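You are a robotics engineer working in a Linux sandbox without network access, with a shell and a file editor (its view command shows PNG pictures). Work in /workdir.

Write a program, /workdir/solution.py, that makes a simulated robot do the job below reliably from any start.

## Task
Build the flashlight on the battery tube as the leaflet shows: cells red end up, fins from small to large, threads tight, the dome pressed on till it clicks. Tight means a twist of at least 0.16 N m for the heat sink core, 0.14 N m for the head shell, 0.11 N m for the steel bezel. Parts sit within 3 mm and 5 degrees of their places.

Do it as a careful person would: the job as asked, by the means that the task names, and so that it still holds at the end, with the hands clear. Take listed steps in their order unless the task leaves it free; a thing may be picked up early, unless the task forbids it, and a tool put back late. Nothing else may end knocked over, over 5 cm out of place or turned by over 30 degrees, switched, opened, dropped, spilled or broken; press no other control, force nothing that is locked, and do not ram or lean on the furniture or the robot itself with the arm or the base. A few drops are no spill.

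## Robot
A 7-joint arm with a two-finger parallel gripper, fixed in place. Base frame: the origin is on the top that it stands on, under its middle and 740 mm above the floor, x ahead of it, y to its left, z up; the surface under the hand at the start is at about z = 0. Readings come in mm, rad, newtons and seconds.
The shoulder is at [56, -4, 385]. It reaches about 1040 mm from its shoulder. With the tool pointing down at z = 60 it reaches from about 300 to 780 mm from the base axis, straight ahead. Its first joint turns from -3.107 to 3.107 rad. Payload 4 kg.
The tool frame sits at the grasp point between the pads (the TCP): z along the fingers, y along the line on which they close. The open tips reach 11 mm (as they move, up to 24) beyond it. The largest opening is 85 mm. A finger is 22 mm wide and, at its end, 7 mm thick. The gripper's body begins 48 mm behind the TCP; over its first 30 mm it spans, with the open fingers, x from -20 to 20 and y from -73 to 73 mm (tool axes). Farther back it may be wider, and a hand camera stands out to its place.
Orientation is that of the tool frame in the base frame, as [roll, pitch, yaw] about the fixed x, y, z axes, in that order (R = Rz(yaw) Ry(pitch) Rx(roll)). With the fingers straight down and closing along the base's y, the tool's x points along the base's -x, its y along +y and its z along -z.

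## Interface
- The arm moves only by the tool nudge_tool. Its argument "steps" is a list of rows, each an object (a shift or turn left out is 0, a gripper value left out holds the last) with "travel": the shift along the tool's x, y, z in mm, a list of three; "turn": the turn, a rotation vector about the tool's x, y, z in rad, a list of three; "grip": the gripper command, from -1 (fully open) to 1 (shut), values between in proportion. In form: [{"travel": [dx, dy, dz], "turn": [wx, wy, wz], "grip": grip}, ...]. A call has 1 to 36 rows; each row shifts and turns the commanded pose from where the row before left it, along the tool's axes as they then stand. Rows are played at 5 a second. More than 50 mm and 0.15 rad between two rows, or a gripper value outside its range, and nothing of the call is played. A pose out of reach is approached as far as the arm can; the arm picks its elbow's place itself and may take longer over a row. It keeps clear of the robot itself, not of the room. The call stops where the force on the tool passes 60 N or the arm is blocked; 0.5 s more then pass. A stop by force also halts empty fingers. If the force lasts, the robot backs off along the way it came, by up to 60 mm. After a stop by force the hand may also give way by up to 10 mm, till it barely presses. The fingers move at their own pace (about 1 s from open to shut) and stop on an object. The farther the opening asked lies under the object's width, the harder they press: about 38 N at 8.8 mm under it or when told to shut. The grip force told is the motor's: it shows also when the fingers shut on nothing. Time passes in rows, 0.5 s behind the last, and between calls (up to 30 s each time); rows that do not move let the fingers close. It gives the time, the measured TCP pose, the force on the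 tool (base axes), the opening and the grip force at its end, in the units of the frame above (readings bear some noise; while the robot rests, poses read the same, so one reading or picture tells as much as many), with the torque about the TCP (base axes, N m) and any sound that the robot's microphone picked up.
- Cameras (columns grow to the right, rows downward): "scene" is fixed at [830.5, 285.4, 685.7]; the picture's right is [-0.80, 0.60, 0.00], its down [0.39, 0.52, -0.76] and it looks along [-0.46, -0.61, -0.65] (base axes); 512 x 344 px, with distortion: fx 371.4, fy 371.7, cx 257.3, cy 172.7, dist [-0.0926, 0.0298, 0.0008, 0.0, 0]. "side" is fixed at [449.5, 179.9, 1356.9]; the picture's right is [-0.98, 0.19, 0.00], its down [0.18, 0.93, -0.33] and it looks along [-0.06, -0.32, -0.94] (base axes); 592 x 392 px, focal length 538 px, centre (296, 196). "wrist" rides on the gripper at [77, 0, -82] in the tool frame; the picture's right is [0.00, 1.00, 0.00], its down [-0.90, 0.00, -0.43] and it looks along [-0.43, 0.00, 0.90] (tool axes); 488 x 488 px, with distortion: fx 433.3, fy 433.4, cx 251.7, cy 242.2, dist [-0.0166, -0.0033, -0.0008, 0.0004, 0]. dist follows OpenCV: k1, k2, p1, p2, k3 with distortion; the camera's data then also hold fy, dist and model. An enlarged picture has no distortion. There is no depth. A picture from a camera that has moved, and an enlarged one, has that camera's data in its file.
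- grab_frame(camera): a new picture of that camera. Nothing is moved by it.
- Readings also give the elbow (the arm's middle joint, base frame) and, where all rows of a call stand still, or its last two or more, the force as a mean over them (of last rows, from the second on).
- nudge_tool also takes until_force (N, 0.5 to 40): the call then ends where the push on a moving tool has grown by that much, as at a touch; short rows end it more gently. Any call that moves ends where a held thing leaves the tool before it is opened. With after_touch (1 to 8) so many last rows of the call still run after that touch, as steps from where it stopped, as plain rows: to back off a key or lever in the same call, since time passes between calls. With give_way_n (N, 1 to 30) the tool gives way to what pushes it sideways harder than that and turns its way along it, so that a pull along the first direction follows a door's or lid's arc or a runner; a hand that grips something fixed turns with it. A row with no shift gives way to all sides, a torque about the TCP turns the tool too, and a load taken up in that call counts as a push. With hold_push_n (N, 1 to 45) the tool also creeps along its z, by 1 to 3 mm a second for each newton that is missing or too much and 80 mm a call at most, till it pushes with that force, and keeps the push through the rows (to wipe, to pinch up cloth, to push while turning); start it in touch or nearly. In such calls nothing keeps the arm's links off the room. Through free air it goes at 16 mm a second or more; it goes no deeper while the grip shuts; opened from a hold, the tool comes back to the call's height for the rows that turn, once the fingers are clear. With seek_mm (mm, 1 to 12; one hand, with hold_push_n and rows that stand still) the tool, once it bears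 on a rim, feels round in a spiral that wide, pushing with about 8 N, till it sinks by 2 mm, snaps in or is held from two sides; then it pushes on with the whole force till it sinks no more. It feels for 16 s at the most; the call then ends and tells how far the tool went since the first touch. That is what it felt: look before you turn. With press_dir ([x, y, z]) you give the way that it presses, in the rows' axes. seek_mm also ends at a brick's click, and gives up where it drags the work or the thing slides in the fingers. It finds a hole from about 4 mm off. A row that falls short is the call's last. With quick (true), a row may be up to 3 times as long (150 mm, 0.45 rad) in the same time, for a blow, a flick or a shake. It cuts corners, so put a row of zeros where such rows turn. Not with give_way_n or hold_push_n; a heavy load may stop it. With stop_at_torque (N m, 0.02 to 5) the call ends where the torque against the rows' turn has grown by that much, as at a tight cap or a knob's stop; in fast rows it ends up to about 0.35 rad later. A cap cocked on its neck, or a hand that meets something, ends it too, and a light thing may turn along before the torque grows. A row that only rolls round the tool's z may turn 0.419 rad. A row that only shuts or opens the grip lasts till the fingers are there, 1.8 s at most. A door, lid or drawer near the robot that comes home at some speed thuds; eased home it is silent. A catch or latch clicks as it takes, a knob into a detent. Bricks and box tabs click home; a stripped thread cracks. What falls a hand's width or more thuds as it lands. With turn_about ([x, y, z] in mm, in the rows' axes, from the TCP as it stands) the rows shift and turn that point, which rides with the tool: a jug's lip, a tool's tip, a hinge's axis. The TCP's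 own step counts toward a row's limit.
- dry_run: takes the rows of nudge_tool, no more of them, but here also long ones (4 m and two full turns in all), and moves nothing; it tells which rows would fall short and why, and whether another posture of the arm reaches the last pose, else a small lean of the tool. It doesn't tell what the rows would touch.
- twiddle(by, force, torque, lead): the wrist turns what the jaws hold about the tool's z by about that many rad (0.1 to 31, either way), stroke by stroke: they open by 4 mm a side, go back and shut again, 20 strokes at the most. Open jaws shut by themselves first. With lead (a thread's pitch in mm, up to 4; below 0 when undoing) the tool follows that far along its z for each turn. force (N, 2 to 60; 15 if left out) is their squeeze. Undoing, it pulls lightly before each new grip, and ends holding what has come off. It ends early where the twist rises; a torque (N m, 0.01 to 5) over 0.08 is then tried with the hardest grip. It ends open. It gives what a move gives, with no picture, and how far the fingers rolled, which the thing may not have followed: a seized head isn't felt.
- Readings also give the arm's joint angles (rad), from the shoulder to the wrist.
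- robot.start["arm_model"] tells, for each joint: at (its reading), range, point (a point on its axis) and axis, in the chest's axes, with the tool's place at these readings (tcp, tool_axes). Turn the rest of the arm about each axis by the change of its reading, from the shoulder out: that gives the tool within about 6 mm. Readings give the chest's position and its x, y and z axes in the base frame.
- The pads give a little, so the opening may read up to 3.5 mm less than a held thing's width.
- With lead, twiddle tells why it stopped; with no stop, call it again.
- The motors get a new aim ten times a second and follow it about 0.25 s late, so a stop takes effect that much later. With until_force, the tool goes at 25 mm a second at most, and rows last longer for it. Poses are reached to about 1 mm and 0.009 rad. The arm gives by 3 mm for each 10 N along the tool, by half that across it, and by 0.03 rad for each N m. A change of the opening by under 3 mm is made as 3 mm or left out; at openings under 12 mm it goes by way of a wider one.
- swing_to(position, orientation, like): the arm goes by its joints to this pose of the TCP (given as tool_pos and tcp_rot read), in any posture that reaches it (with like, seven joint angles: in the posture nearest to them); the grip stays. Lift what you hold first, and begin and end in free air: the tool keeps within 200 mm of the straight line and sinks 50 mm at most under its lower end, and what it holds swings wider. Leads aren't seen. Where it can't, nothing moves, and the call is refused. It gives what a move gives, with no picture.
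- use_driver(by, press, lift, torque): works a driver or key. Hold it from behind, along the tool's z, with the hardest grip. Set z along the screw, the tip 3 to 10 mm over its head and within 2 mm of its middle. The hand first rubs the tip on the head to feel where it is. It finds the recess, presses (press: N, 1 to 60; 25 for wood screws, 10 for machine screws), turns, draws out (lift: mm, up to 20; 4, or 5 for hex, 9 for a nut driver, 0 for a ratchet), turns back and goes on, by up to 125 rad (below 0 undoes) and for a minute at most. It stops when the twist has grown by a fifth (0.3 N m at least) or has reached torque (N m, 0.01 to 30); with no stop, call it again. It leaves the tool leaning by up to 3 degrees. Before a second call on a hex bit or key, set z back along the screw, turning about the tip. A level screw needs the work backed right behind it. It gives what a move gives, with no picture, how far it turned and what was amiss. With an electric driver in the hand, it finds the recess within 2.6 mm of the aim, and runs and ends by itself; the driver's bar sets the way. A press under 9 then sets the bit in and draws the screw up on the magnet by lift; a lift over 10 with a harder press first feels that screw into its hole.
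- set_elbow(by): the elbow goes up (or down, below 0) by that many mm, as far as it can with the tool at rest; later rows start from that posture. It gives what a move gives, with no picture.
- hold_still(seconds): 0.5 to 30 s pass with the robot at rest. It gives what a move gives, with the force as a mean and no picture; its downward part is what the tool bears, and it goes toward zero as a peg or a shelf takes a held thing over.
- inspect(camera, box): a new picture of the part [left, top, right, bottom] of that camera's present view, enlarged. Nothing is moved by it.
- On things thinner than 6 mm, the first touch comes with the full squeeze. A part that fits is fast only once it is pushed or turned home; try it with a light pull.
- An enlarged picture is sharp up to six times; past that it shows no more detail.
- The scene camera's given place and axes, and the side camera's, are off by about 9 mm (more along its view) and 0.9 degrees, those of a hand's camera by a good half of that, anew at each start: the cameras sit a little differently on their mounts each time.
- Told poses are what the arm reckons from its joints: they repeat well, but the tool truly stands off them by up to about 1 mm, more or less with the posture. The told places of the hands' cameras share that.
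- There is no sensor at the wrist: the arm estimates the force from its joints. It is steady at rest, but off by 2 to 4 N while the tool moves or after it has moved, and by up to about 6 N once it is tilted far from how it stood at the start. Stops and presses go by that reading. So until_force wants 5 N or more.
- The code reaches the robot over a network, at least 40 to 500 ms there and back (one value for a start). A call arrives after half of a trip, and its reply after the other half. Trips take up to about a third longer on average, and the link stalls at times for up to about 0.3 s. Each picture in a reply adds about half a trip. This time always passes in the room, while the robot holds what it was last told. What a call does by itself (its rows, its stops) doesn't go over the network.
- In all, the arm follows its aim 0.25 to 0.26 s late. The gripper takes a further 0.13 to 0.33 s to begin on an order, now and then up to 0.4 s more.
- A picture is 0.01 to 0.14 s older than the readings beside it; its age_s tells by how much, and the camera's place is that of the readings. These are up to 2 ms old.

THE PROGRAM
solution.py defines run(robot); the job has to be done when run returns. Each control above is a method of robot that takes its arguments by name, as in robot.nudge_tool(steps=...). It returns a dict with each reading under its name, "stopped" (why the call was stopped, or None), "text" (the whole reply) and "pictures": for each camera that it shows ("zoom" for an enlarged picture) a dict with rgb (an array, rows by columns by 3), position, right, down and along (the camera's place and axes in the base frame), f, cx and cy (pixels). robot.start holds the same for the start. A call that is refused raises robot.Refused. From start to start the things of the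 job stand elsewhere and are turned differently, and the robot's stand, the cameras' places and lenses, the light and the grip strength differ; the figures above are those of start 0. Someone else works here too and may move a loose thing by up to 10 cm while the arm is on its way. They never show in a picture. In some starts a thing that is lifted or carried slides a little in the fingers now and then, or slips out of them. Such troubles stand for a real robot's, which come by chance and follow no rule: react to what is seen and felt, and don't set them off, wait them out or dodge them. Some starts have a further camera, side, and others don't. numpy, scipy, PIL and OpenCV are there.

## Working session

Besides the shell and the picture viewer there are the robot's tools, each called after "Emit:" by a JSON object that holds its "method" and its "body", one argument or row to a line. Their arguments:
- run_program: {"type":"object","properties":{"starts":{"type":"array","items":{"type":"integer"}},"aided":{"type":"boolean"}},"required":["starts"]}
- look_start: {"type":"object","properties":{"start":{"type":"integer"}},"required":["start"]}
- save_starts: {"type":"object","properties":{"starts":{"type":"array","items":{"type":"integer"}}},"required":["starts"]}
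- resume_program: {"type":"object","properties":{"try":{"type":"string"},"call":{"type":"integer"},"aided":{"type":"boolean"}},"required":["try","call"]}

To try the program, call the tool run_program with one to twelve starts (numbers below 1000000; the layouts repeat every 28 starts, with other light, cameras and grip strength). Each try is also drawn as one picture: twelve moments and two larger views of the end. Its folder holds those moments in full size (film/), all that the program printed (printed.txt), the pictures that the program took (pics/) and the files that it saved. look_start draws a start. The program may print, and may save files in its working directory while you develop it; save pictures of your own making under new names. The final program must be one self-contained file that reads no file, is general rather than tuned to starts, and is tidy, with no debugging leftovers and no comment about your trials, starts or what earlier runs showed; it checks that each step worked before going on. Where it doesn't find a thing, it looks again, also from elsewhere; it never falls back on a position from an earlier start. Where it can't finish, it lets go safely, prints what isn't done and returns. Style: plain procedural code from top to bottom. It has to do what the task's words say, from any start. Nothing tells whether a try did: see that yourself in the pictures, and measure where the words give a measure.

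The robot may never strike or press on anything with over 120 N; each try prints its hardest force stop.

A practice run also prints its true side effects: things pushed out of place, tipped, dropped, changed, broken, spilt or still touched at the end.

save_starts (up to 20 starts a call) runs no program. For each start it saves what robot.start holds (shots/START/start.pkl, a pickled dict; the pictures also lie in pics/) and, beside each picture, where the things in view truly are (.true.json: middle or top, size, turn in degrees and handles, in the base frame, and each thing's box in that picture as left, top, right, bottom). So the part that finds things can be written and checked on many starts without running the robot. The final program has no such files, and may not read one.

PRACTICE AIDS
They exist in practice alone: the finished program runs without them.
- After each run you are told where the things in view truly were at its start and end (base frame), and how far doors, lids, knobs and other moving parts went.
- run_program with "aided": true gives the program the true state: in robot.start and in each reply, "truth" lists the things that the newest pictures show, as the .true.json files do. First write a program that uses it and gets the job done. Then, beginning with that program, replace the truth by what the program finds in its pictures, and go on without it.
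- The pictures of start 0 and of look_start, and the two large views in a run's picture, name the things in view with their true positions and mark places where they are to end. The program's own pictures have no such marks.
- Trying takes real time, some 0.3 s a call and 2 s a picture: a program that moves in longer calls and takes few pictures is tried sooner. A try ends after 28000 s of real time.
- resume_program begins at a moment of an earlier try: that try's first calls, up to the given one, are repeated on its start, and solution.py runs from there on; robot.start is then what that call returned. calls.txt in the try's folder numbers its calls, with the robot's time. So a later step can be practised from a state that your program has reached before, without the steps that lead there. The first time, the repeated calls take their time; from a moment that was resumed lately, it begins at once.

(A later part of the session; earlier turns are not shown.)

```bash
cd /workdir; cat src/50* src/52*
```

```text
# ---------------------------------------------------------------- the bench and the tube

def find_mats(views):
    """Middle and heading of the work place: along the two blue mats, with its +y toward the robot."""
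    raster = sheet(np.zeros(2), 0, (1100, 1100), 5)
    blue = np.zeros(raster.size[::-1], np.uint8)
    for view in views:
        r, g, b = np.moveaxis(view.rgb.astype(float) + 1, -1, 0)
        blue |= flatten(view, ((b > 1.3 * r) & (g > 1.2 * r) & (b > 60) & (b < 1.5 * g)).astype(np.uint8), raster, MAT_TOP)
    blue = cv2.morphologyEx(blue, cv2.MORPH_CLOSE, np.ones((5, 5)))
    boxes = [cv2.minAreaRect(rim) for rim in cv2.findContours(blue, cv2.RETR_EXTERNAL, cv2.CHAIN_APPROX_SIMPLE)[0]]
    boxes = [box for box in boxes if 100 < min(box[1]) * raster.grain < 330]
    middles = [off_sheet(raster, box[0]) for box in sorted(boxes, key=lambda box: -min(box[1]))]
    for a, b in ((a, b) for i, a in enumerate(middles) for b in middles[:i]):
        if 300 < np.linalg.norm(a - b) < 560:
            along = b - a if a[0] * b[1] > a[1] * b[0] else a - b
            return np.append((a + b) / 2, 0), np.arctan2(along[1], along[0])
    return None


def find_work_place(job):
    """Find the mats with the fixed cameras, or else with a sweep of the wrist camera."""
    views = [as_view(job.robot.start["pictures"]["scene"])]
    place = find_mats(views)
    if place is None:
        heading = np.arctan2(job.pos[1], job.pos[0])
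        spots = [about_z(heading + swing_by) @ [reach, 0, 0] for swing_by in (-0.8, -0.4, 0, 0.4, 0.8) for reach in (400, 650)]
        place = find_mats(list(filter(None, (look_from_above(job, spot, 560) for spot in spots))))
    if place is None:
        raise RuntimeError("the work place was not found")
    lay_out(job, *place)


def lay_out(job, middle, heading):
    """Set the bench's frame, with the walls and a cautious guess at how high things stand on it."""
    job.middle, job.heading = middle, heading
    job.ground = sheet(middle, heading, (720, 420), 2)
    along, forward = np.meshgrid(np.linspace(-720, 720, job.ground.size[0]), np.linspace(-420, 420, job.ground.size[1]))
    job.walls = np.float32(999 * ((forward < BACK_WALL) | (along < SIDE_WALL)))
    job.skyline = np.maximum(np.clip((-80 - forward) * LEAFLET_SLOPE, 100, 300), job.walls)


def bench_point(job, along, forward, z=0.0):
    return job.middle + about_z(job.heading) @ [along, forward, z]


def find_screws(view, centre, yaws, reach):
    """The base plate near centre: its middle, its yaw and the pixels of the screws that show."""
    raster = sheet(centre, 0, (reach + 70, reach + 70), 0.4)
    grey = flatten(view, view.rgb.astype(np.float32).mean(-1), raster, SCREWS[0, 2])
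    radii = np.hypot(*np.mgrid[-14:15, -14:15]) * raster.grain
    head = np.interp(radii, [0, 1.6, 2.2, 3.7, 4.2, 4.8], [0.1, 0.1, 1, 1, 0.55, 0.7]).astype(np.float32)
    match = np.pad(cv2.matchTemplate(grey, head, cv2.TM_CCOEFF_NORMED), 14)
    loose = np.maximum(cv2.dilate(match, np.ones((9, 9))), 0.3)
    span, best = int(reach / raster.grain), (0, None, None)
    for yaw in yaws:
        cells = on_sheet(raster, centre + SCREWS @ about_z(yaw).T).round().astype(int)
        total = sum(loose[y - span:y + span + 1, x - span:x + span + 1] for x, y in cells)
        _, score, _, place = cv2.minMaxLoc(cv2.GaussianBlur(total, (0, 0), 1.5))
        best = max(best, (score, yaw, cells + place - span), key=lambda entry: entry[0])
    _, yaw, cells = best
    pixels = {}
    for index, (x, y) in enumerate(cells):
        _, score, _, place = cv2.minMaxLoc(match[y - 6:y + 7, x - 6:x + 7])
        x, y = x - 6 + place[0], y - 6 + place[1]
        if score > 0.6:
            fine = [(c - a) / (2 * (2 * b - a - c) + 1e-6) for a, b, c in (match[y, x - 1:x + 2], match[y - 1:y + 2, x])]
            pixels[index] = project(view, np.append(off_sheet(raster, np.add((x, y), np.clip(fine, -1, 1))), SCREWS[0, 2]))
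    return np.append(off_sheet(raster, cells.mean(0)), 0), yaw, pixels


def find_plate(job):
    for along, forward in ((0, 58), (0, 20), (-70, 70), (70, 70), (0, 130), (0, -40)):
        spot = bench_point(job, along, forward)
        view = look_from_above(job, spot, 430, 290)
        if view:
            centre, yaw, pixels = find_screws(view, spot, job.heading + np.arange(-1.57, 1.57, 0.03), 80)
            if len(pixels) == 4 or len(pixels) == 3 and forward != 58:
                return centre, yaw, view, pixels
    raise RuntimeError("the battery tube was not found")


def calibrate(job):
    """Find the tube and the error of the camera's mount together, from the plate's screws.

    The hand rolls at two heights over the tube and looks once from either side. The arm stands a little
    off its readings in each posture, so each has an offset of its own, counted from the lowest one.
    """
    centre, yaw, view, pixels = find_plate(job)
    sightings, offsets = [(4, view, pixels)], np.zeros(12)
    outward = about_z(np.arctan2(centre[1], centre[0] - SHOULDER[0]) + np.pi)
    stations = ([(1, (0, 0, 280), spin) for spin in (2.2, 0.75, -0.75, -2.2)]
                + [(0, (0, 0, 128), spin) for spin in (-2.2, -0.75, 0.75, 2.2)]
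                + [(2, (0, 120, 260), 1.2), (3, (0, -120, 260), 0.6)])

    def misses(x):
        screws = SCREWS @ about_z(x[8]).T + [x[6], x[7], 0]
        errors = [x[:6] / [30, 30, 30, 0.1, 0.1, 0.1], x[9:] * 0.6]
        for posture, view, pixels in sightings:
            view.eye, view.axes = remount(view.told, x)
            view.eye = view.eye + np.r_[0, 0, 0, x[9:]].reshape(-1, 3)[posture] - shared
            errors += [project(view, screws[index]) - pixel for index, pixel in pixels.items()]
        return np.concatenate(errors)

    for twist in (0, 0.4, -0.4):
        for posture, place, spin in stations:
            if travel(job, centre + outward @ place, outward @ about_z(spin + twist) @ DOWNWARD):
                view = look(job, centre + 10 * UP, 165)
                pixels = find_screws(view, centre, yaw + np.arange(-0.045, 0.05, 0.015), 16)[2]
                if len(pixels) >= 2:
                    sightings.append((posture, view, pixels))
        shared = eye_offset(job)
        fit = least_squares(misses, np.r_[job.mount_error, centre[:2], yaw, offsets], x_scale="jac", loss="soft_l1")
        fit = least_squares(misses, fit.x, x_scale="jac", loss="cauchy", f_scale=0.6)
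        job.mount_error, centre, yaw, offsets = fit.x[:6], np.append(fit.x[6:8], 0), fit.x[8], fit.x[9:]
        trace("calibrate", fit.x, len(sightings), len(fit.fun), np.median(np.abs(fit.fun[18:])), np.abs(fit.fun[18:]).max())
        if len(sightings) >= 8 and np.median(np.abs(fit.fun[18:])) < 0.8:
            job.tube, job.plate_yaw = centre, yaw
            return
    raise RuntimeError("the camera could not be calibrated on the base plate")


def find_pockets(job):
    """The middles of the three cell pockets, from the gold pads at the bottom of the tube."""
    floor = job.tube + POCKET_FLOOR * UP
    for distance in (300, 360, 420):
        view = look_from_above(job, floor, distance, 70)
        if view:
            pads = np.concatenate([ring(r, 0, 120) for r in (9, 11.5, 14)])
            column, row = np.clip(project(view, floor + pads).round().astype(int), 0, len(view.rgb) - 1).T
            wave = np.mean(paint_map(view, "yellow", (row, column)) * np.exp(3j * np.arctan2(pads[:, 1], pads[:, 0])))
            trace("pockets", abs(wave), np.angle(wave) / 3, job.plate_yaw)
            if abs(wave) > 0.1:
                return [floor + about_z((np.angle(wave) + 2 * np.pi * k) / 3) @ [POCKET_RADIUS, 0, 0] for k in range(3)]
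    raise RuntimeError("the cell pockets were not seen")


def colour_cast(views):
    """How the camera tints the wood of the bench."""
    red, green, blue = np.log(np.concatenate([view.rgb[:300:4, ::4].reshape(-1, 3) for view in views]) + 6.0).T
    chroma = np.stack([red - green, blue - green], 1)[green > 4.6]
    return np.median(chroma[chroma[:, 0] - chroma[:, 1] > 0.17], 0) - np.mean(PAINTS["wood"], 0)[:2]


def survey(job):
    """Overlapping pictures of the whole work place from above."""
    spots = [(along, 170) for along in range(-360, 361, 180)] + [(along, -70) for along in range(360, -361, -180)]
    views = list(filter(None, (look_from_above(job, bench_point(job, *spot), 470) for spot in spots)))
    job.balance[:] = colour_cast(views)
    return views


# ---------------------------------------------------------------- finding the parts

def overhead(view, size=520):
    """The picture as if the camera had looked straight down, at 0.8 pixels to the mm on the bench."""
    if "overhead" not in view.maps:
        axes, focal = np.diag([1.0, -1.0, -1.0]), 0.8 * view.eye[2]
        middle = 0.8 * (ray_to_level(view, np.array(view.rgb.shape[:2]) * [0.5, 0.45], 0) - view.eye) @ axes
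        lens = np.array([[focal, 0, size / 2 - middle[0]], [0, focal, size / 2 - middle[1]], [0, 0, 1]])
        warp = view.lens @ view.axes.T @ axes @ np.linalg.inv(lens)
        flags = cv2.INTER_LINEAR | cv2.WARP_INVERSE_MAP
        view.maps["overhead"] = SimpleNamespace(
            rgb=cv2.warpPerspective(view.rgb, warp, (size, size), flags=flags, borderMode=cv2.BORDER_REFLECT),
            valid=cv2.warpPerspective(1 - finger_mask(view), warp, (size, size), flags=flags),
            eye=view.eye, axes=axes, lens=lens, balance=view.balance, maps={})
    return view.maps["overhead"]


def lowest_point(shape, pose):
    return pose[0][2] + (np.maximum(shape.corners[:, 1], 0) * pose[1][2] - shape.corners[:, 0] * np.hypot(*pose[1][:2])).min()


def middle_of(shape, pose):
    return pose[0] + pose[1] * shape.height / 2


def resting(shape, axis, level):
    """The pose of a part that has this axis, its middle over the origin and its lowest point at this level."""
    origin = -axis * shape.height / 2
    return origin + UP * (level - lowest_point(shape, (origin, axis))), axis


def settled(item, pose, views, finest):
    """A nearly upright pose made to stand exactly on the bench, a mat or the part's stand, if the pictures agree."""
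    best = fit_pose(item.shape, pose, views, [1, 1, 0, 0, 0, 0], finest=finest)
    bar = 0.85 * best.edges
    for level in {0, MAT_TOP, STANDS.get(item.name, 0)}:
        if pose[1][2] > 0.98 and -5 < pose[0][2] - level < 3.5:
            fit = fit_pose(item.shape, (middle_of(item.shape, pose) * [1, 1, 0] + level * UP, UP), views, [2, 2, 0, 0, 0, 0], finest=finest)
            if fit.edges > bar:
                best, bar = fit, fit.edges
    return best.pose


def likely_places(shape, poses, view, count):
    """The best matches in one picture for a part that rests as in one of these poses: (merit, pose)."""
    flat, half = overhead(view), 46
    step, band = (1, 5) if abs(poses[0][1][2]) > 0.7 else (2, 30)
    field = edge_map(flat, 1.1 * step)
    layers = {paint: cv2.GaussianBlur(paint_map(flat, paint), (0, 0), step) for paint in set(shape.paints)}
    layers = {name: (image * flat.valid)[::step, ::step] for name, image in dict(layers, x=field[..., 0], y=field[..., 1]).items()}
    probe = SimpleNamespace(rgb=np.zeros((2 * half + 1,) * 2), eye=view.eye * UP, axes=flat.axes, lens=flat.lens.copy(), tool=None)
    probe.lens[:2, 2] = half

    def matched(layer, places, weights):
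        kernel = np.zeros((2 * half // step + 1,) * 2, np.float32)
        np.add.at(kernel, tuple((project(probe, places) / step).round().astype(int).T[::-1]), weights)
        return cv2.filter2D(layers[layer], -1, kernel, borderType=cv2.BORDER_CONSTANT)

    for pose in poses:
        points, tangents = contour(probe, shape, pose, ())
        faces = pose[0] + shape.faces @ frame_of(pose[1]).T
        level = np.percentile(points[:, 2], 60, method="nearest")
        near = np.abs(points[:, 2] - level) < band
        seen = in_sight(probe, faces, [(shape, pose)]) & (np.abs(faces[:, 2] - level) < 2 * band)
        normal = 2 * np.arctan2(tangents[near, 0], tangents[near, 1])
        merit = (matched("x", points[near], np.cos(normal)) + matched("y", points[near], np.sin(normal))) / near.sum()
        paints = sorted(set(shape.paints[seen]))
        for paint in paints:
            chosen = seen & (shape.paints == paint)
            merit += matched(paint, faces[chosen], 0.6 / chosen.sum() / len(paints))
        rows, columns = np.nonzero((merit == cv2.dilate(merit, np.ones((15 // step,) * 2))) & (merit > 0.25))
        for i in np.argsort(-merit[rows, columns])[:count]:
            spot = ray_to_level(flat, (columns[i] * step, rows[i] * step), level)
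            yield merit[rows[i], columns[i]], (pose[0] + spot * [1, 1, 0], pose[1])


def views_of(views, point, count=4):
    """The pictures that show a point best."""
    showing = [view for view in views if in_sight(view, point + ring(10, 0, 4), ()).all()]
    return sorted(showing, key=lambda view: np.linalg.norm(view.eye - point))[:count]


def bare_around(view, shape, pose):
    """How much of a narrow band round the part shows the bare bench or a mat."""
    outline = cv2.convexHull(project(view, hull_points(shape, pose)).astype(np.float32))[:, 0]
    spokes = outline - outline.mean(0)
    band = outline + spokes / np.linalg.norm(spokes, axis=1, keepdims=True) * 4 * pixels_per_mm(view, pose[0])
    window = tuple(np.clip(band, 0, len(view.rgb) - 1).round().astype(int).T[::-1])
    return np.maximum(paint_map(view, "wood", window), paint_map(view, "mat", window)).mean()


def candidates(job, name, shape, axes, views, count, region):
    """Fitted guesses for one kind of part, with their merits, away from the things that are known."""
    poses = [resting(shape, axis, STANDS.get(name, 3)) for axis in axes]
    guesses = [guess for view in views for guess in likely_places(shape, poses, view, 2 * count)]
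    tried, found = [], []
    for _, pose in sorted(guesses, key=lambda guess: -guess[0]):
        middle = middle_of(shape, pose)
        if (not region(middle) or height_over(job, job.bulk, middle) < 0 or crowded(shape, pose, job.loose + job.built[:1])
                or any(np.linalg.norm(middle - other) < 12 and axis @ pose[1] > 0.7 for other, axis in tried)
                or sum(kind == name and np.linalg.norm(middle - other) < 20 for kind, other in job.mistaken) > 1):
            continue
        showing = views_of(views, middle)
        if not showing:
            continue
        tried.append((middle, pose[1]))
        rise, lean = (5, 0.15) if len(showing) > 1 else (1.5, 0.03)
        fit = fit_pose(shape, pose, showing, [3, 3, rise, lean, lean, 0.15], finest=0.9)
        in_holder = name == "cell" and pose[1][2] > 0.7
        bare = 0.6 if in_holder else np.mean([bare_around(view, shape, fit.pose) for view in showing])
        astray = min(abs(lowest_point(shape, fit.pose) - level) for level in (2, STANDS.get(name, 2)))
        merit = fit.edges * min(0.15 + fit.paint, 0.8) * min(0.2 + bare, 0.9) * np.interp(astray, [7, 25], [1, 0.4])
        found.append(SimpleNamespace(name=name, shape=shape, pose=fit.pose, views=showing, misses=[], merit=merit, scores=(fit.edges, fit.paint, bare)))
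        if len(tried) >= count:
            break
    return found


def take_stock(job, views, names, region=lambda point: True, fallen=False):
    """Find these parts in the pictures and add them to the job's list; the most telling kinds come first."""
    for group in SEARCH_ORDER:
        found = []
        for name in (name for name in group if name in names):
            may_lie = name in ("cell", "core") or fallen and SHAPES[name].height > 20
            lying = [about_z(heading) @ unit([1, 0, -0.17 * (name == "core")]) for heading in np.arange(16) * np.pi / 8]
            shapes = [SHAPES[name]] * (name != "lens" or fallen) + [SHAPES["lens on stand"]] * (name == "lens")
            for shape in shapes:
                for axes in [[UP], lying] if may_lie else [[UP]]:
                    found += candidates(job, name, shape, axes, views, names.count(name) + 4 + len(axes) // 4, region)
        names = list(names)
        for item in sorted(found, key=lambda item: -item.merit):
            if item.name in names and item.merit > 0.11 and not crowded(item.shape, item.pose, job.loose):
                names.remove(item.name)
                item.pose = settled(item, item.pose, item.views, 0.9)
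                job.loose.append(item)
                raise_to(job, job.clutter, hull_points(item.shape, item.pose), 8, erase=True)
    forget_maps(views)
    return names


def crowded(shape, pose, others):
    """Whether a part in this pose would run into one of the others."""
    spine = pose[0] + np.outer([0.2, 0.5, 0.8], pose[1] * shape.height)
    for other in others:
        line = other.pose[0] + np.outer([0.2, 0.5, 0.8], other.pose[1] * other.shape.height)
        if np.linalg.norm((spine[:, None] - line)[..., :2], axis=-1).min() < 0.55 * (shape.radius + other.shape.radius):
            return True
    return False
```

```bash
cd /workdir; cat src/60*
```

```text
# ---------------------------------------------------------------- taking hold of a part

def grip_for(item):
    """The gasket's wall cannot be pinched while the peg of its stand fills it."""
    highest = item.pose[0][2] + item.shape.radius * np.hypot(*item.pose[1][:2])
    return "gasket on stand" if item.name == "gasket" and item.pose[0][2] > 9.5 and highest < 15.5 else item.name


def grasp_pose(item, grasp):
    """The tool pose that has the part's axis between the pads, pitched against the fingers.

    Steep pitches take the part from its side. The soft gasket is taken by its wall instead.
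    """
    width, height, _ = GRIPS[grasp.grip]
    origin, axis = item.pose
    hinge = unit(np.cross(UP, axis)) if abs(axis[2]) < 0.9999 else about_z(np.arctan2(origin[1], origin[0])) @ [0, 1, 0]
    rot = np.column_stack([np.cross(hinge, axis), hinge, axis]) @ about_z(grasp.yaw) @ DOWNWARD @ about_y(grasp.pitch)
    if grasp.side is None:
        anchor = np.array([np.clip(-30 * grasp.pitch, -7, 7), wall_offset(grasp.grip), tip_reach(width)])
        height += (11 - abs(anchor[0])) * abs(np.sin(grasp.pitch))
    else:
        share, sink = grasp.side
        anchor = np.array([0, 0, tip_reach(width) - (sink - 11 * np.cos(grasp.pitch)) / np.sin(grasp.pitch)])
        height = share * item.shape.height
    return origin + height * axis - rot @ anchor, rot


def wall_offset(grip):
    return SHAPES[grip].radius - GRIPS[grip][0] / 2 if grip == "gasket" else 0


def way_out(rot):
    """The steepest direction in which the open fingers come away from a part."""
    return unit(UP - rot[:, 1] * rot[2, 1])


def hindrance(job, maps, points):
    """A cost for how deep and how closely these points come to the things on the bench."""
    return sum(weight * np.clip(0.5 - height_over(job, heights, points).min(), 0, 12) for weight, heights in maps)


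def hindrance_maps(job, without=None):
    known = known_heights(job, without)
    return [(3.0, known), (0.5, widened(job, known, 4)), (0.1, widened(job, known, 10)),
            (0.3, job.clutter), (0.05, widened(job, job.clutter, 10))]


def grasp_styles(item, grip):
    """The ways to take a part, as (cost, pitch, side); side is the share of its length and the tips' depth past its axis."""
    if item.name == "gasket":
        return [(3 * abs(pitch), pitch, None) for pitch in ((0,) if grip == "gasket" else (0, 0.12, -0.12))]
    styles = [(3 * abs(pitch) + 2 * (abs(pitch) > SLANT), pitch, None) for pitch in np.radians([0, 7, -7, 14, -14, 22, -22, 32, -32, 45, -45])]
    if item.shape.height > 20:
        deep = min(GRIPS[grip][0] / 2 - 2.5, 14.5)
        styles += [(3 * pitch + 2 + 3 * abs(share - 0.6) + 3 * (sink < deep), pitch, (share, sink))
                   for pitch in np.radians([58, 68, 78, 88]) for share in (0.6, 0.45, 0.8) for sink in (deep, 2.8) if sink > 11 * np.cos(pitch)]
    return styles


def plan_grasp(job, item):
    """The best grasp of a part, straight from above wherever that can be done; None if there is none."""
    maps, grip = hindrance_maps(job, item), grip_for(item)
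    width, grasps = GRIPS[grip][0], []
    for opening in (width + 18, width + 8):
        points = np.vstack([finger_points(opening), finger_points(width), hand_points(opening)])
        for cost, pitch, side in grasp_styles(item, grip):
            for yaw in np.arange(24) * np.pi / 12:
                grasp = SimpleNamespace(grip=grip, yaw=yaw, pitch=pitch, side=side, opening=opening)
                pos, rot = grasp_pose(item, grasp)
                if rot[2, 2] > -0.45 or abs(rot[2, 1]) > 0.6:
                    continue
                joints = [joints_for(pos + rise * way_out(rot), rot, 0.08) for rise in (0, HOVER)]
                if joints[0] is None or joints[1] is None:
                    continue
                tried = sum(np.linalg.norm(pos - other) < 6 and abs(rot[:, 1] @ closing) > 0.95 for other, closing in item.misses)
                grasp.cost = (cost + hindrance(job, maps, pos + points @ rot.T) + 3 * abs(rot[2, 1]) + 2 * (1 + rot[2, 2])
                              + 0.1 * abs(joints[0][6]) + 0.6 * (opening < width + 18) + 2.5 * tried)
                grasps.append(grasp)
    return min(grasps, key=lambda grasp: grasp.cost, default=None)


def look_at(job, shape, pose):
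    return look(job, middle_of(shape, pose), 2 * np.hypot(shape.radius, shape.height / 2) + 30)


def stack_near(job, pose):
    """The built parts as solids, where they may hide a part in this pose."""
    return [(item.shape, item.pose) for item in job.built] if np.linalg.norm((pose[0] - job.tube)[:2]) < 30 else []


def measure(job, item):
    """Measure a loose part from close by; False if it is no longer there."""
    view = look_at(job, item.shape, item.pose)
    for spread in ([3, 3, 1, 0.04, 0.04, 0.04], [4, 4, 4, 0.2, 0.2, 0.2]):
        fit = fit_pose(item.shape, item.pose, [view], spread, solids=stack_near(job, item.pose), finest=0.3)
        moved = np.linalg.norm(middle_of(item.shape, fit.pose) - middle_of(item.shape, item.pose))
        trace("measure", item.name, round(fit.edges, 2), round(fit.paint, 2), round(moved, 1))
        if fit.edges > 0.5 and fit.paint > 0.2 and moved < 10:
            if item.views and moved < 4:
                fit = fit_pose(item.shape, fit.pose, [view] + item.views, [1, 1, 1.5, 0.05, 0.05, 0.05], finest=0.3)
                forget_maps(item.views)
            item.pose = settled(item, fit.pose, [view], 0.2)
            return True
    return False


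def held_pose(job):
    origin, axis = job.held.in_hand
    return job.pos + job.rot @ origin, job.rot @ axis


def lower(job, lengths, direction=-UP, force=7):
    """Feel forward by rows of these lengths; gives why the move was stopped, if it was."""
    poses = [(job.aim[0] + direction * length, job.aim[1]) for length in np.cumsum(lengths)]
    return follow(job, poses, until_force=force)["stopped"]


def let_go(job):
    """Open the jaws a little and draw them off the part."""
    set_jaws(job, min(job.opening + 12, WIDE_OPEN))
    job.held = None
    shift(job, HOVER * way_out(job.rot), 20)


def close_on(job, item, grasp):
    """From over a measured part, go down round it and shut the jaws; False if that fails."""
    grasp.yaw = min(np.arange(72) * np.pi / 36,
                    key=lambda yaw: np.abs(grasp_pose(item, SimpleNamespace(**dict(vars(grasp), yaw=yaw)))[1] - job.aim[1]).sum())
    pos, rot = grasp_pose(item, grasp)
    out, (width, _, squeeze) = way_out(rot), GRIPS[grasp.grip]
    item.misses.append((pos, rot[:, 1]))
    follow(job, between(job.aim, (pos + (HOVER - 15) * out, rot)))
    touched = lower(job, [5] * 6 + [3] * 4, -out, 8)
    miss = pos - job.pos
    if not touched and not lower(job, [np.linalg.norm(miss) / 3] * 3, unit(miss), 8):
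        set_jaws(job, width - squeeze)
        trace("closed", job.opening, width, job.pos - pos)
        if -min(4.5, squeeze - 0.5) < job.opening - width < 2.5:
            return True
        set_jaws(job, grasp.opening)
    trace("missed", touched, job.pos - pos)
    shift(job, HOVER * out, 20)
    return False


def pick_up(job, item):
    """Try once to take a loose part and lift it; False if it is no longer where it was thought to be."""
    grasp = plan_grasp(job, item)
    if grasp is None:
        return False
    pos, rot = grasp_pose(item, grasp)
    if not travel(job, pos + HOVER * way_out(rot), rot, grasp.opening):
        item.misses.append((pos, rot[:, 1]))
        return True
    planned = item.pose
    if not measure(job, item):
        return False
    trace("grasp", item.name, item.pose, np.round([grasp.cost, grasp.yaw, grasp.pitch, grasp.opening], 2), grasp.side)
    changed = angle_between(planned[1], item.pose[1]) > 0.15 or np.linalg.norm(planned[0] - item.pose[0]) > 7
    if changed or grip_for(item) != grasp.grip or not close_on(job, item, grasp):
        return True
    note_stand(job, item)
    if grasp.grip == "gasket on stand":
        unseat(job, item)
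        return True
    origin, axis = job.rot.T @ (item.pose[0] - job.pos), job.rot.T @ item.pose[1]
    item.in_hand = (np.array([origin[0], wall_offset(grasp.grip), origin[2]]), unit(axis * [1, 0, 1]))
    item.shape, item.views, item.misses, item.gripped, job.held = SHAPES[item.name], [], [], job.opening, item
    strike_off(job, item)
    update_skyline(job)
    follow(job, [(job.aim[0] + rise * UP, job.aim[1]) for rise in (2, 5, 10, 16, 24, 36, 50)])
    return True


def strike_off(job, item):
    job.loose = [other for other in job.loose if other is not item]


def note_stand(job, item):
    """The stand that a part leaves behind is in the way from now on."""
    if item.pose[0][2] == STANDS.get(item.name):
        raise_to(job, job.floor, item.pose[0] + ring(item.shape.radius - 1, 0, 16))
        raise_to(job, job.floor, item.pose[0] + ring(item.shape.corners[:, 0].min() or 5, 5.3, 16))


def unseat(job, item):
    """Shift the gasket onto the peg of its stand, where its wall can be pinched.

    Held across, it gives way and slides out at once, so it is flicked up and pushed along by one finger.
    """
    maps, (start, rot) = hindrance_maps(job, item), job.aim
    points = np.vstack([finger_points(job.opening + 12), hand_points(job.opening)]) @ rot.T + start + 13 * UP
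    way = min((rot[:, 1] * side for side in (1, -1)), key=lambda way: hindrance(job, maps, points + 22 * way))
    stopped = follow(job, [(start + lift * UP + push * way, rot) for lift, push in WHISK])["stopped"]
    trace("whisked", job.pos - start, job.opening, stopped)
    item.pose = (item.pose[0] + 3 * UP + (job.pos - start) * [1, 1, 0], unit(UP + 0.2 * way))
    item.views, item.misses = [], []
    let_go(job)
WHISK = ((15, 0), (14, 8), (13, 22))


def still_holding(job):
    return job.opening > job.held.gripped - 2.5


def check_hold(job):
    """Measure how the part sits in the fingers; False if it is not seen there."""
    item = job.held
    view = look_at(job, item.shape, held_pose(job))
    pos, rot = view.tool
    best = SimpleNamespace(edges=0)
    for spread in ([1, 0.3, 0.6, 0.01, 0.03, 0], [3, 0.5, 3, 0.03, 0.2, 0], [6, 1, 6, 0.06, 0.4, 0]):
        fit = fit_pose(item.shape, (pos + rot @ item.in_hand[0], rot @ item.in_hand[1]), [view], spread, rot)
        trace("in hand", item.name, rot.T @ (fit.pose[0] - pos) - item.in_hand[0], rot.T @ fit.pose[1], round(fit.edges, 2), round(fit.paint, 2))
        if fit.edges > best.edges + 0.04:
            best = fit
        if best.edges > 0.6:
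            break
    if best.edges > 0.42:
        item.in_hand = (rot.T @ (best.pose[0] - pos), rot.T @ best.pose[1])
    return best.edges > 0.42


def upright_pose(job, place, yaw):
    """The tool pose that stands the held part upright on this place."""
    origin, axis = job.held.in_hand
    rot = about_z(yaw) @ DOWNWARD @ frame_of(-axis).T
    return place - rot @ origin, rot


def plan_placing(job, places):
    """The best of these places for the held part, and the hand's yaw there; None if none is in reach."""
    maps = hindrance_maps(job)
    points = np.vstack([finger_points(job.opening + 12, 8), hand_points(job.opening + 12)])
    options = []
    for extra, place in places:
        for yaw in np.arange(24) * np.pi / 12:
            pos, rot = upright_pose(job, place, yaw)
            joints = [joints_for(pos + rise * UP, rot, 0.1) for rise in (0, HOVER + 20)]
            if joints[0] is not None and joints[1] is not None:
                cost = extra + hindrance(job, maps, pos + points @ rot.T) + 0.1 * np.abs(joints[0] - job.joints).sum() + 0.1 * abs(joints[0][6])
                options.append((cost, place, yaw))
    return min(options, key=lambda option: option[0])[1:] if options else None


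def free_places(job, spots, radius):
    """Those spots that are level and empty and that the hand reaches from straight above, each with a cost."""
    heights, places = np.maximum(known_heights(job), job.clutter), []
    discs = [np.vstack([ring(r, 0, 32) for r in np.arange(reach, 0, -8)]) for reach in (radius, radius + 30)]
    for spot in spots:
        near, wide = (-height_over(job, heights, spot + disc) for disc in discs)
        if np.ptp(near) == 0 and near[0] <= MAT_TOP and all(joints_for(spot + z * UP, DOWNWARD, 0.1) is not None for z in (20, 100)):
            places.append((0.02 * np.ptp(wide) + abs(np.linalg.norm(spot) - 480) / 200, spot + near[0] * UP))
    return sorted(places, key=lambda entry: entry[0])[:40]


def stand_up(job):
    """Stand the held part on a free place, so that it can be taken afresh from straight above."""
    item = job.held
    spots = [bench_point(job, along, forward) for along in range(-300, 361, 30) for forward in range(-60, 241, 30)]
    plan = plan_placing(job, free_places(job, spots, 45))
    if plan is None:
        raise RuntimeError(f"there is no free place for the {item.name}")
    place, yaw = plan
    if not travel(job, *upright_pose(job, place + 25 * UP, yaw)) or not still_holding(job):
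        return
    check_hold(job)
    follow(job, between(job.aim, upright_pose(job, place + 12 * UP, yaw), 10, 0.06), until_force=8)
    lower(job, [2] * 4 + [1] * 12, force=6)
    item.pose = (held_pose(job)[0] * [1, 1, 0] + place[2] * UP, UP)
    trace("stood", item.name, held_pose(job), place)
    let_go(job)
    job.loose.append(item)
    update_skyline(job)


def search(job, name, near):
    """Look for a part that is not where it was: round that place first, then all over the bench."""
    trace("search", name, near)
    if near is not None:
        spots = [near * [1, 1, 0] + about_z(job.heading) @ [along, 0, 0] for along in (-50, 50)]
        views = list(filter(None, (look_from_above(job, spot, 430) for spot in spots)))
        if not take_stock(job, views, [name], lambda point: np.linalg.norm((point - near)[:2]) < 170, fallen=True):
            return
    names = [name] + [item.name for item in job.loose]
    views = survey(job)
    job.loose = []
    map_bench(job, views)
    take_stock(job, views, take_stock(job, views, names), fallen=True)


def fetch(job, name, near):
    """Get a part of this kind into the fingers, pointing along them; near is where one went missing."""
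    for _ in range(20):
        items = [item for item in job.loose if item.name == name]
        if job.held and not still_holding(job):
            job.held, near = None, job.pos
            set_jaws(job, WIDE_OPEN)
        elif job.held and abs(job.held.in_hand[1][0]) < (0.1 if name in THREADS else SLANT):
            return
        elif job.held:
            stand_up(job)
        elif not items or near is not None:
            search(job, name, near)
            update_skyline(job)
            near = None
        else:
            item = max(items, key=lambda item: item.pose[0][2] - 20 * len(item.misses) + 40 * item.pose[1][2])
            if not pick_up(job, item):
                strike_off(job, item)
                near = middle_of(item.shape, item.pose)
                job.mistaken.append((name, near))
    raise RuntimeError(f"the {name} could not be picked up")
```

```bash
cd /workdir; cat src/70* src/80* src/90*; cat exp/g3.py; cat dev/build.sh dev/sum.sh
```

```text
# ---------------------------------------------------------------- building

def line_up(job, place):
    """Bring the held part's underside over the place; the arm misses small moves, so it sinks as it corrects."""
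    for _ in range(4):
        miss = (place - held_pose(job)[0]) * [1, 1, 0]
        if np.linalg.norm(miss) < 0.45:
            break
        shift(job, miss - UP)


def insert(job, name, seat):
    """Lower the held part to where it is let go or screwed on; False if it does not get there."""
    entry, stop = SEATS[name][1], seat[2] + SEATS[name][2] - SEATS[name][0]
    over = seat * [1, 1, 0] + entry * UP
    plan = plan_placing(job, [(0, over + 10 * UP)])
    if not plan or not travel(job, *upright_pose(job, over + 22 * UP, plan[1])) or not still_holding(job) or not check_hold(job):
        return False
    if abs(job.held.in_hand[1][0]) > (0.12 if name in THREADS else SLANT + 0.1):
        return False
    follow(job, between(job.aim, upright_pose(job, over + 10 * UP, plan[1]), 10, 0.06))
    line_up(job, over)
    trace("lined up", name, held_pose(job)[0] - over, held_pose(job)[1])
    depth = held_pose(job)[0][2] - stop + 2
    slide = max(entry - stop - 9, 0)
    first, count = int(min(depth - slide, held_pose(job)[0][2] - entry + 5)), int(np.ceil(slide / 4))
    stopped = lower(job, [1] * first + [slide / max(count, 1)] * count + [1] * int(round(depth - slide - first)), force=6)
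    trace("lowered", name, bool(stopped), held_pose(job)[0] - seat, held_pose(job)[0][2] - stop)
    if stopped and still_holding(job) and held_pose(job)[0][2] > stop + 2:
        heed(job, job.robot.nudge_tool(steps=[{}] * 2, hold_push_n=10, seek_mm=3))
        lose_aim(job)
        trace("sought", held_pose(job)[0] - seat, held_pose(job)[0][2] - stop)
    if still_holding(job) and held_pose(job)[0][2] > stop + 2:
        shift(job, (entry + 20 - held_pose(job)[0][2]) * UP, 5)
        return False
    return True


def screw_tight(job, name):
    """Turn the part down till it is tight; False if the twist never rises."""
    for _ in range(4):
        reply = heed(job, job.robot.twiddle(by=25, force=25, torque=2 * THREADS[name], lead=1.5))
        lose_aim(job)
        trace("twiddle", reply["stopped"], reply.get("fingers rolled"), reply.get("strokes"), job.pos)
        if reply["stopped"]:
            return "torque" in reply["stopped"]
    return False


def press_dome(job, seat):
    """Press on the dome's top with shut fingers, harder and harder; True once it has clicked."""
    top = seat + (SHAPES["dome"].height + tip_reach(0)) * UP
    set_jaws(job, 0)
    follow(job, between(job.aim, (top + 12 * UP, about_z(np.arctan2(*-job.rot[1::-1, 0])) @ DOWNWARD), 20))
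    if lower(job, [1] * 18, force=6):
        for force in (15, 25, 35, 45):
            if not clicked(job):
                heed(job, job.robot.nudge_tool(steps=[{}] * 8, hold_push_n=force))
                trace("press", force, job.pos - top, job.heard)
        if not clicked(job):
            heed(job, job.robot.nudge_tool(steps=[{"travel": [0, 0, 1]}] * 3 + [{}] * 3))
        heed(job, job.robot.nudge_tool(steps=[{"travel": [0, 0, -5]}] * 5))
        lose_aim(job)
    shift(job, 35 * UP, 20)
    set_jaws(job, 60)
    return clicked(job)


def clicked(job):
    return "snap" in job.heard or "click" in job.heard


def find_on_stack(job, name, seat):
    """The pose of a part that is on or over its seat; None if it is seen there from no side."""
    shape, solids = SHAPES[name], stack_near(job, (seat, UP))
    heights = sorted({0, SEATS[name][2] - SEATS[name][0], SEATS[name][1] - seat[2]})
    for attempt in range(3):
        if attempt:
            spin = about_z(2 * attempt - 3) @ about_z(np.arctan2(seat[1], seat[0])) @ DOWNWARD
            travel(job, seat * [1, 1, 0] + (SEATS[name][1] + shape.height + 50) * UP, spin, WIDE_OPEN)
        view = look(job, seat + (heights[-1] * (attempt > 0) + shape.height) / 2 * UP,
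                    2 * np.hypot(shape.radius, shape.height / 2) + 30 + heights[-1] * (attempt > 0) / 2)
        guesses = [(0, [0.7, 0.7, 3, 0.04, 0.04, 0.04])] + [(height, [4, 4, 5, 0.2, 0.2, 0.2]) for height in heights * attempt][:3]
        for height, spread in guesses:
            fit = fit_pose(shape, (seat + height * UP, UP), [view], spread, solids=solids)
            trace("seat", name, fit.pose[0] - seat, fit.pose[1], round(fit.edges, 2), round(fit.paint, 2))
            if fit.edges > 0.45 and fit.paint > 0.15:
                return fit.pose
    return None


def is_seated(pose, seat):
    return np.linalg.norm((pose[0] - seat)[:2]) < 3.5 and pose[0][2] - seat[2] < 3.5 and pose[1][2] > np.cos(0.13)


def fit_part(job, name, seat):
    """Fetch a part and fit it, afresh wherever it goes astray."""
    missing_near = None
    for attempt in range(8):
        fetch(job, name, missing_near)
        missing_near, job.heard = None, ""
        if not insert(job, name, seat):
            if attempt % 2 and still_holding(job):
                stand_up(job)
            continue
        fast = name not in THREADS or still_holding(job) and screw_tight(job, name)
        let_go(job)
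        pose = find_on_stack(job, name, seat)
        if pose is None:
            missing_near = seat
        elif fast and is_seated(pose, seat) and (name != "dome" or press_dome(job, seat)):
            job.built.append(SimpleNamespace(name=name, shape=SHAPES[name], pose=(seat, UP)))
            update_skyline(job)
            return
        else:
            trace("not seated", name, fast)
            job.loose.append(SimpleNamespace(name=name, shape=SHAPES[name], pose=pose, views=[], misses=[]))
    raise RuntimeError(f"the {name} could not be fitted")


def new_job(robot):
    job = SimpleNamespace(robot=robot, camera=as_view(robot.start["pictures"]["wrist"]), mount_error=np.zeros(6),
                          balance=np.zeros(2), held=None, heard="", loose=[], built=[], mistaken=[], eye_offsets=[], ground=sheet(np.zeros(2), 0, (10, 10), 2))
    heed(job, robot.start)
    lose_aim(job)
    job.skyline = np.full(job.ground.size[::-1], 280.0)
    return job


def prepare(job):
    shift(job, 90 * UP)
    find_work_place(job)
    calibrate(job)
    if abs(job.plate_yaw - job.heading) < 0.35:
        lay_out(job, job.tube - about_z(job.plate_yaw) @ TUBE_ON_BENCH, job.plate_yaw)
    job.built.append(SimpleNamespace(name="tube", shape=SHAPES["tube"], pose=(job.tube, UP)))
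    views = survey(job)
    map_bench(job, views)
    take_stock(job, views, ORDER)
    update_skyline(job)
    job.pockets = find_pockets(job)


def build(job):
    for index in range(len(job.built) - 1, len(ORDER)):
        checkpoint(job)
        name = ORDER[index]
        seat = job.pockets[index] if name == "cell" else job.tube + SEATS[name][0] * UP
        if name == "spacer":
            seat = seat + 13 * ORDER[:index].count("spacer") * UP
        fit_part(job, name, seat)


import pickle, time, zlib, base64, traceback
cv2.setNumThreads(1)
np.set_printoptions(precision=2, suppress=True, linewidth=200)
DEV = SimpleNamespace(t=0, calls=0, fits=0, view=None, log=[], pics=[])
STATES = {}
def trace(*a):
    line = ' '.join(' '.join(map(str, (f"[{DEV.calls} {DEV.t:.0f}s]", *a))).replace('array', '').split())
    open('trace.txt', 'a').write(line + '\n')
    if a[0] in ('FAILED', 'DONE'): print(line)
def keep(name, obj): pickle.dump(obj, open(name + '.pkl', 'wb'))
def bare(view): return SimpleNamespace(**{**vars(view), 'maps': {}})
def checkpoint(job):
    state = {k: v for k, v in vars(job).items() if k not in ('robot', 'camera')}
    state['loose'] = [SimpleNamespace(**{**vars(i), 'views': [], 'shape': [n for n in SHAPES if SHAPES[n] is i.shape][0]}) for i in job.loose]
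    state['built'] = [SimpleNamespace(**{**vars(i), 'views': [], 'shape': i.name}) for i in job.built]
    open(f'state_{len(job.built) - 1:02d}.bin', 'wb').write(zlib.compress(pickle.dumps((DEV.t, DEV.calls, state))))
    trace('---- checkpoint', len(job.built) - 1, (ORDER + ['end'])[len(job.built) - 1], f'cpu {time.process_time():.0f}')
class Spy:
    def __init__(self, robot): self.r, self.start, self.Refused = robot, robot.start, robot.Refused
    def __getattr__(self, name):
        def call(**k):
            DEV.calls += 1
            reply = getattr(self.r, name)(**k)
            DEV.t = reply.get('time', DEV.t)
            DEV.log.append(f"{DEV.calls} {name} {({a: (len(b) if a == 'steps' else b) for a, b in k.items() if a not in ('like', 'position', 'orientation')})} | " + ' '.join(f"{n}={reply.get(n)}" for n in ('time', 'tool_pos', 'force', 'ft_torque', 'gripper_width', 'stopped')))
            extra = [l for l in reply['text'].splitlines() if 'sound' in l.lower() or 'heard' in l.lower()]
            if reply.get('stopped') and 'until_force' not in k or extra or 'seek_mm' in k or 'hold_push_n' in k: trace('  !', name, reply.get('stopped'), extra, reply.get('force'), reply['text'][:300] if 'seek_mm' in k else '')
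            return reply
        return call
_look, _fit, _survey = look, fit_pose, survey
def look(job, point=None, span=None):
    DEV.view = _look(job, point, span); DEV.view.call = DEV.calls
    return DEV.view
def survey(job):
    views = _survey(job)
    keep(f'survey_{DEV.calls}', (SimpleNamespace(**{k: v for k, v in vars(job).items() if k not in ('robot', 'loose', 'built', 'held')}), [bare(v) for v in views]))
    return views
def fit_pose(shape, pose, views, spread, frame=np.eye(3), solids=(), finest=0.2):
    fit = _fit(shape, pose, views, spread, frame, solids, finest)
    if finest < 0.8 and views[0] is DEV.view:
        name = [n for n in SHAPES if SHAPES[n] is shape][0]
        keep(f'fit_{DEV.view.call:04d}', (name, bare(views[0]), pose, fit, [([n for n in SHAPES if SHAPES[n] is s][0], p) for s, p in solids]))
    return fit
def run(robot):
    spy = Spy(robot)
    job = new_job(spy) if robot.start['time'] < 1 else None
    try:
        if job is None:
            DEV.t, DEV.calls, state = min((pickle.loads(zlib.decompress(base64.b64decode(s))) for s in STATES.values()),
                                          key=lambda s: np.linalg.norm(s[2]['pos'] - robot.start['tool_pos']))
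            job = SimpleNamespace(robot=spy, **state)
            job.camera = as_view(robot.grab_frame(camera='wrist')['pictures']['wrist']); DEV.calls += 1
            for item in job.loose + job.built: item.shape = SHAPES[item.shape]
            heed(job, robot.start)
        else:
            prepare(job)
            trace('stock', [(i.name, round(float(i.merit), 2)) for i in job.loose if i.merit < 0.25], len(job.loose))
        build(job)
        checkpoint(job); shift(job, 60 * UP); trace('DONE')
    except Exception:
        trace('FAILED', traceback.format_exc()[-400:])
    open('log.txt', 'w').write('\n'.join(DEV.log))
def restore(robot, key=None):
    spy = Spy(robot)
    states = {k: pickle.loads(zlib.decompress(base64.b64decode(s))) for k, s in STATES.items()}
    _, _, state = states[key or list(states)[0]]
    job = SimpleNamespace(robot=spy, **state)
    job.camera = as_view(robot.grab_frame(camera='wrist')['pictures']['wrist']); DEV.scene = robot.grab_frame(camera='scene')['pictures']['scene']
    for item in job.loose + job.built: item.shape = SHAPES[item.shape]; item.misses = []
    heed(job, robot.start); lose_aim(job)
    return job
def snap(job, tag, point, span, camera='scene'):
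    p = getattr(DEV, 'scene', None) or job.robot.start['pictures'][camera]; v = as_view(p); c = project(v, point); h = max(span / 2 * pixels_per_mm(v, point), 25)
    rgb = job.robot.inspect(camera=camera, box=[int(c[0] - h), int(c[1] - h), int(c[0] + h), int(c[1] + h)])['pictures']['zoom']['rgb']
    cv2.imwrite(f'x_{tag}.png', rgb[..., ::-1])
def wsnap(job, tag, point, span):
    cv2.imwrite(f'x_{tag}.png', look(job, point, span).rgb[..., ::-1])
def setup(robot):
    job = new_job(Spy(robot))
    shift(job, 90 * UP); find_work_place(job); calibrate(job)
    lay_out(job, job.tube - about_z(job.plate_yaw) @ TUBE_ON_BENCH, job.plate_yaw)
    job.built.append(SimpleNamespace(name="tube", shape=SHAPES["tube"], pose=(job.tube, UP)))
    views = survey(job); map_bench(job, views); take_stock(job, views, ORDER); update_skyline(job); checkpoint(job)
    return job
def gasket(job):
    for k in range(4):
        items = [i for i in job.loose if i.name == 'gasket']
        if items:
            item = items[0]; item.views = []
            travel(job, item.pose[0] + 80 * UP, about_z(np.arctan2(item.pose[0][1], item.pose[0][0]) + 2.88) @ DOWNWARD, 70)
            if measure(job, item): return item
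            strike_off(job, item); near = item.pose[0]
        search(job, 'gasket', near)
def down(job, pos):
    follow(job, between(job.aim, (pos + 20 * UP, job.aim[1])))
    lower(job, [3] * 6); miss = pos - job.pos
    lower(job, [np.linalg.norm(miss) / 3] * 3, unit(miss), 8)

def run(robot):
    global WHISK
    job = setup(robot)
    home = gasket(job).pose[0]
    variants = [(1.4, -3.8, ((15, 0), (14, 8), (13, 22))), (2.4, -3.8, ((15, 0), (14, 8), (13, 22))), (0.7, -3.8, ((15, 0), (14, 8), (13, 22))),
                (1.4, 0.7, ((11, 0), (10, 8), (9, 22))), (1.4, -3.8, ((22, 0), (16, 10), (13, 22)))]
    for k in range(10):
        squeeze, height, WHISK = variants[k % 5]
        GRIPS["gasket on stand"] = (52.4, height, squeeze)
        out = []
        for n in range(6):
            item = gasket(job); item.misses = []
            out.append((np.round(np.linalg.norm((item.pose[0] - home)[:2])), round(item.pose[0][2], 1), round(angle_between(item.pose[1], UP), 2)))
            if n == 1: wsnap(job, f'{k}', item.pose[0], 90)
            pick_up(job, item)
            if job.held and still_holding(job): break
            job.held = None
        trace('RESULT', variants[k % 5][:2], k % 5, np.array(out).tolist(), job.opening)
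        if not job.held: break
        item = job.held
        yaw = plan_placing(job, [(0, home + 15 * UP)])[1]
        travel(job, *upright_pose(job, home + 30 * UP, yaw)); check_hold(job)
        follow(job, between(job.aim, upright_pose(job, home + 14 * UP, yaw), 10, 0.06)); line_up(job, home)
        lower(job, [1] * int(held_pose(job)[0][2] - 15), force=6)
        set_jaws(job, job.opening + 8); job.held = None; shift(job, 60 * UP, 20)
        item.pose = (home, UP); job.loose.append(item)
#!/bin/bash
# build.sh [experiment.py [RUN:K ...]]
cd /workdir && cat src/[0-9]*.py > solution.py
if [ -n "$1" ]; then
  exp=$1; shift
  for s in "$@"; do echo "STATES['$s'] = '$(base64 -w0 runs/${s%:*}/state_$(printf %02d ${s#*:}).bin)'" >> solution.py; done
  [ "$exp" != "-" ] && cat $exp >> solution.py
fi
PYTHONDONTWRITEBYTECODE=1 python3 -c "import solution" && wc -l solution.py
#!/bin/bash
# sum.sh RUNPREFIX: the unusual lines of each trace
for d in /workdir/runs/$1_start*; do echo "== $(basename $d)"; grep -v "checkpoint\|\] measure .* 0\.[6-9][0-9]* [01]\.[0-9]* [0-4]\.[0-9]$\|\] grasp\|\] closed\|\] in hand.* 0\.[6-9][0-9]* [01]\.[0-9]*$\|\] lined up\|\] lowered\|\] seat.* 0\.[6-9][0-9]* [01]\.[0-9]*$\|twiddle\|\] pockets\|\] calibrate\|\] posture\|\] press\|! nudge_tool None \[\]\|heard: snap" $d/trace.txt | cut -c1-${2:-190}; done
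```

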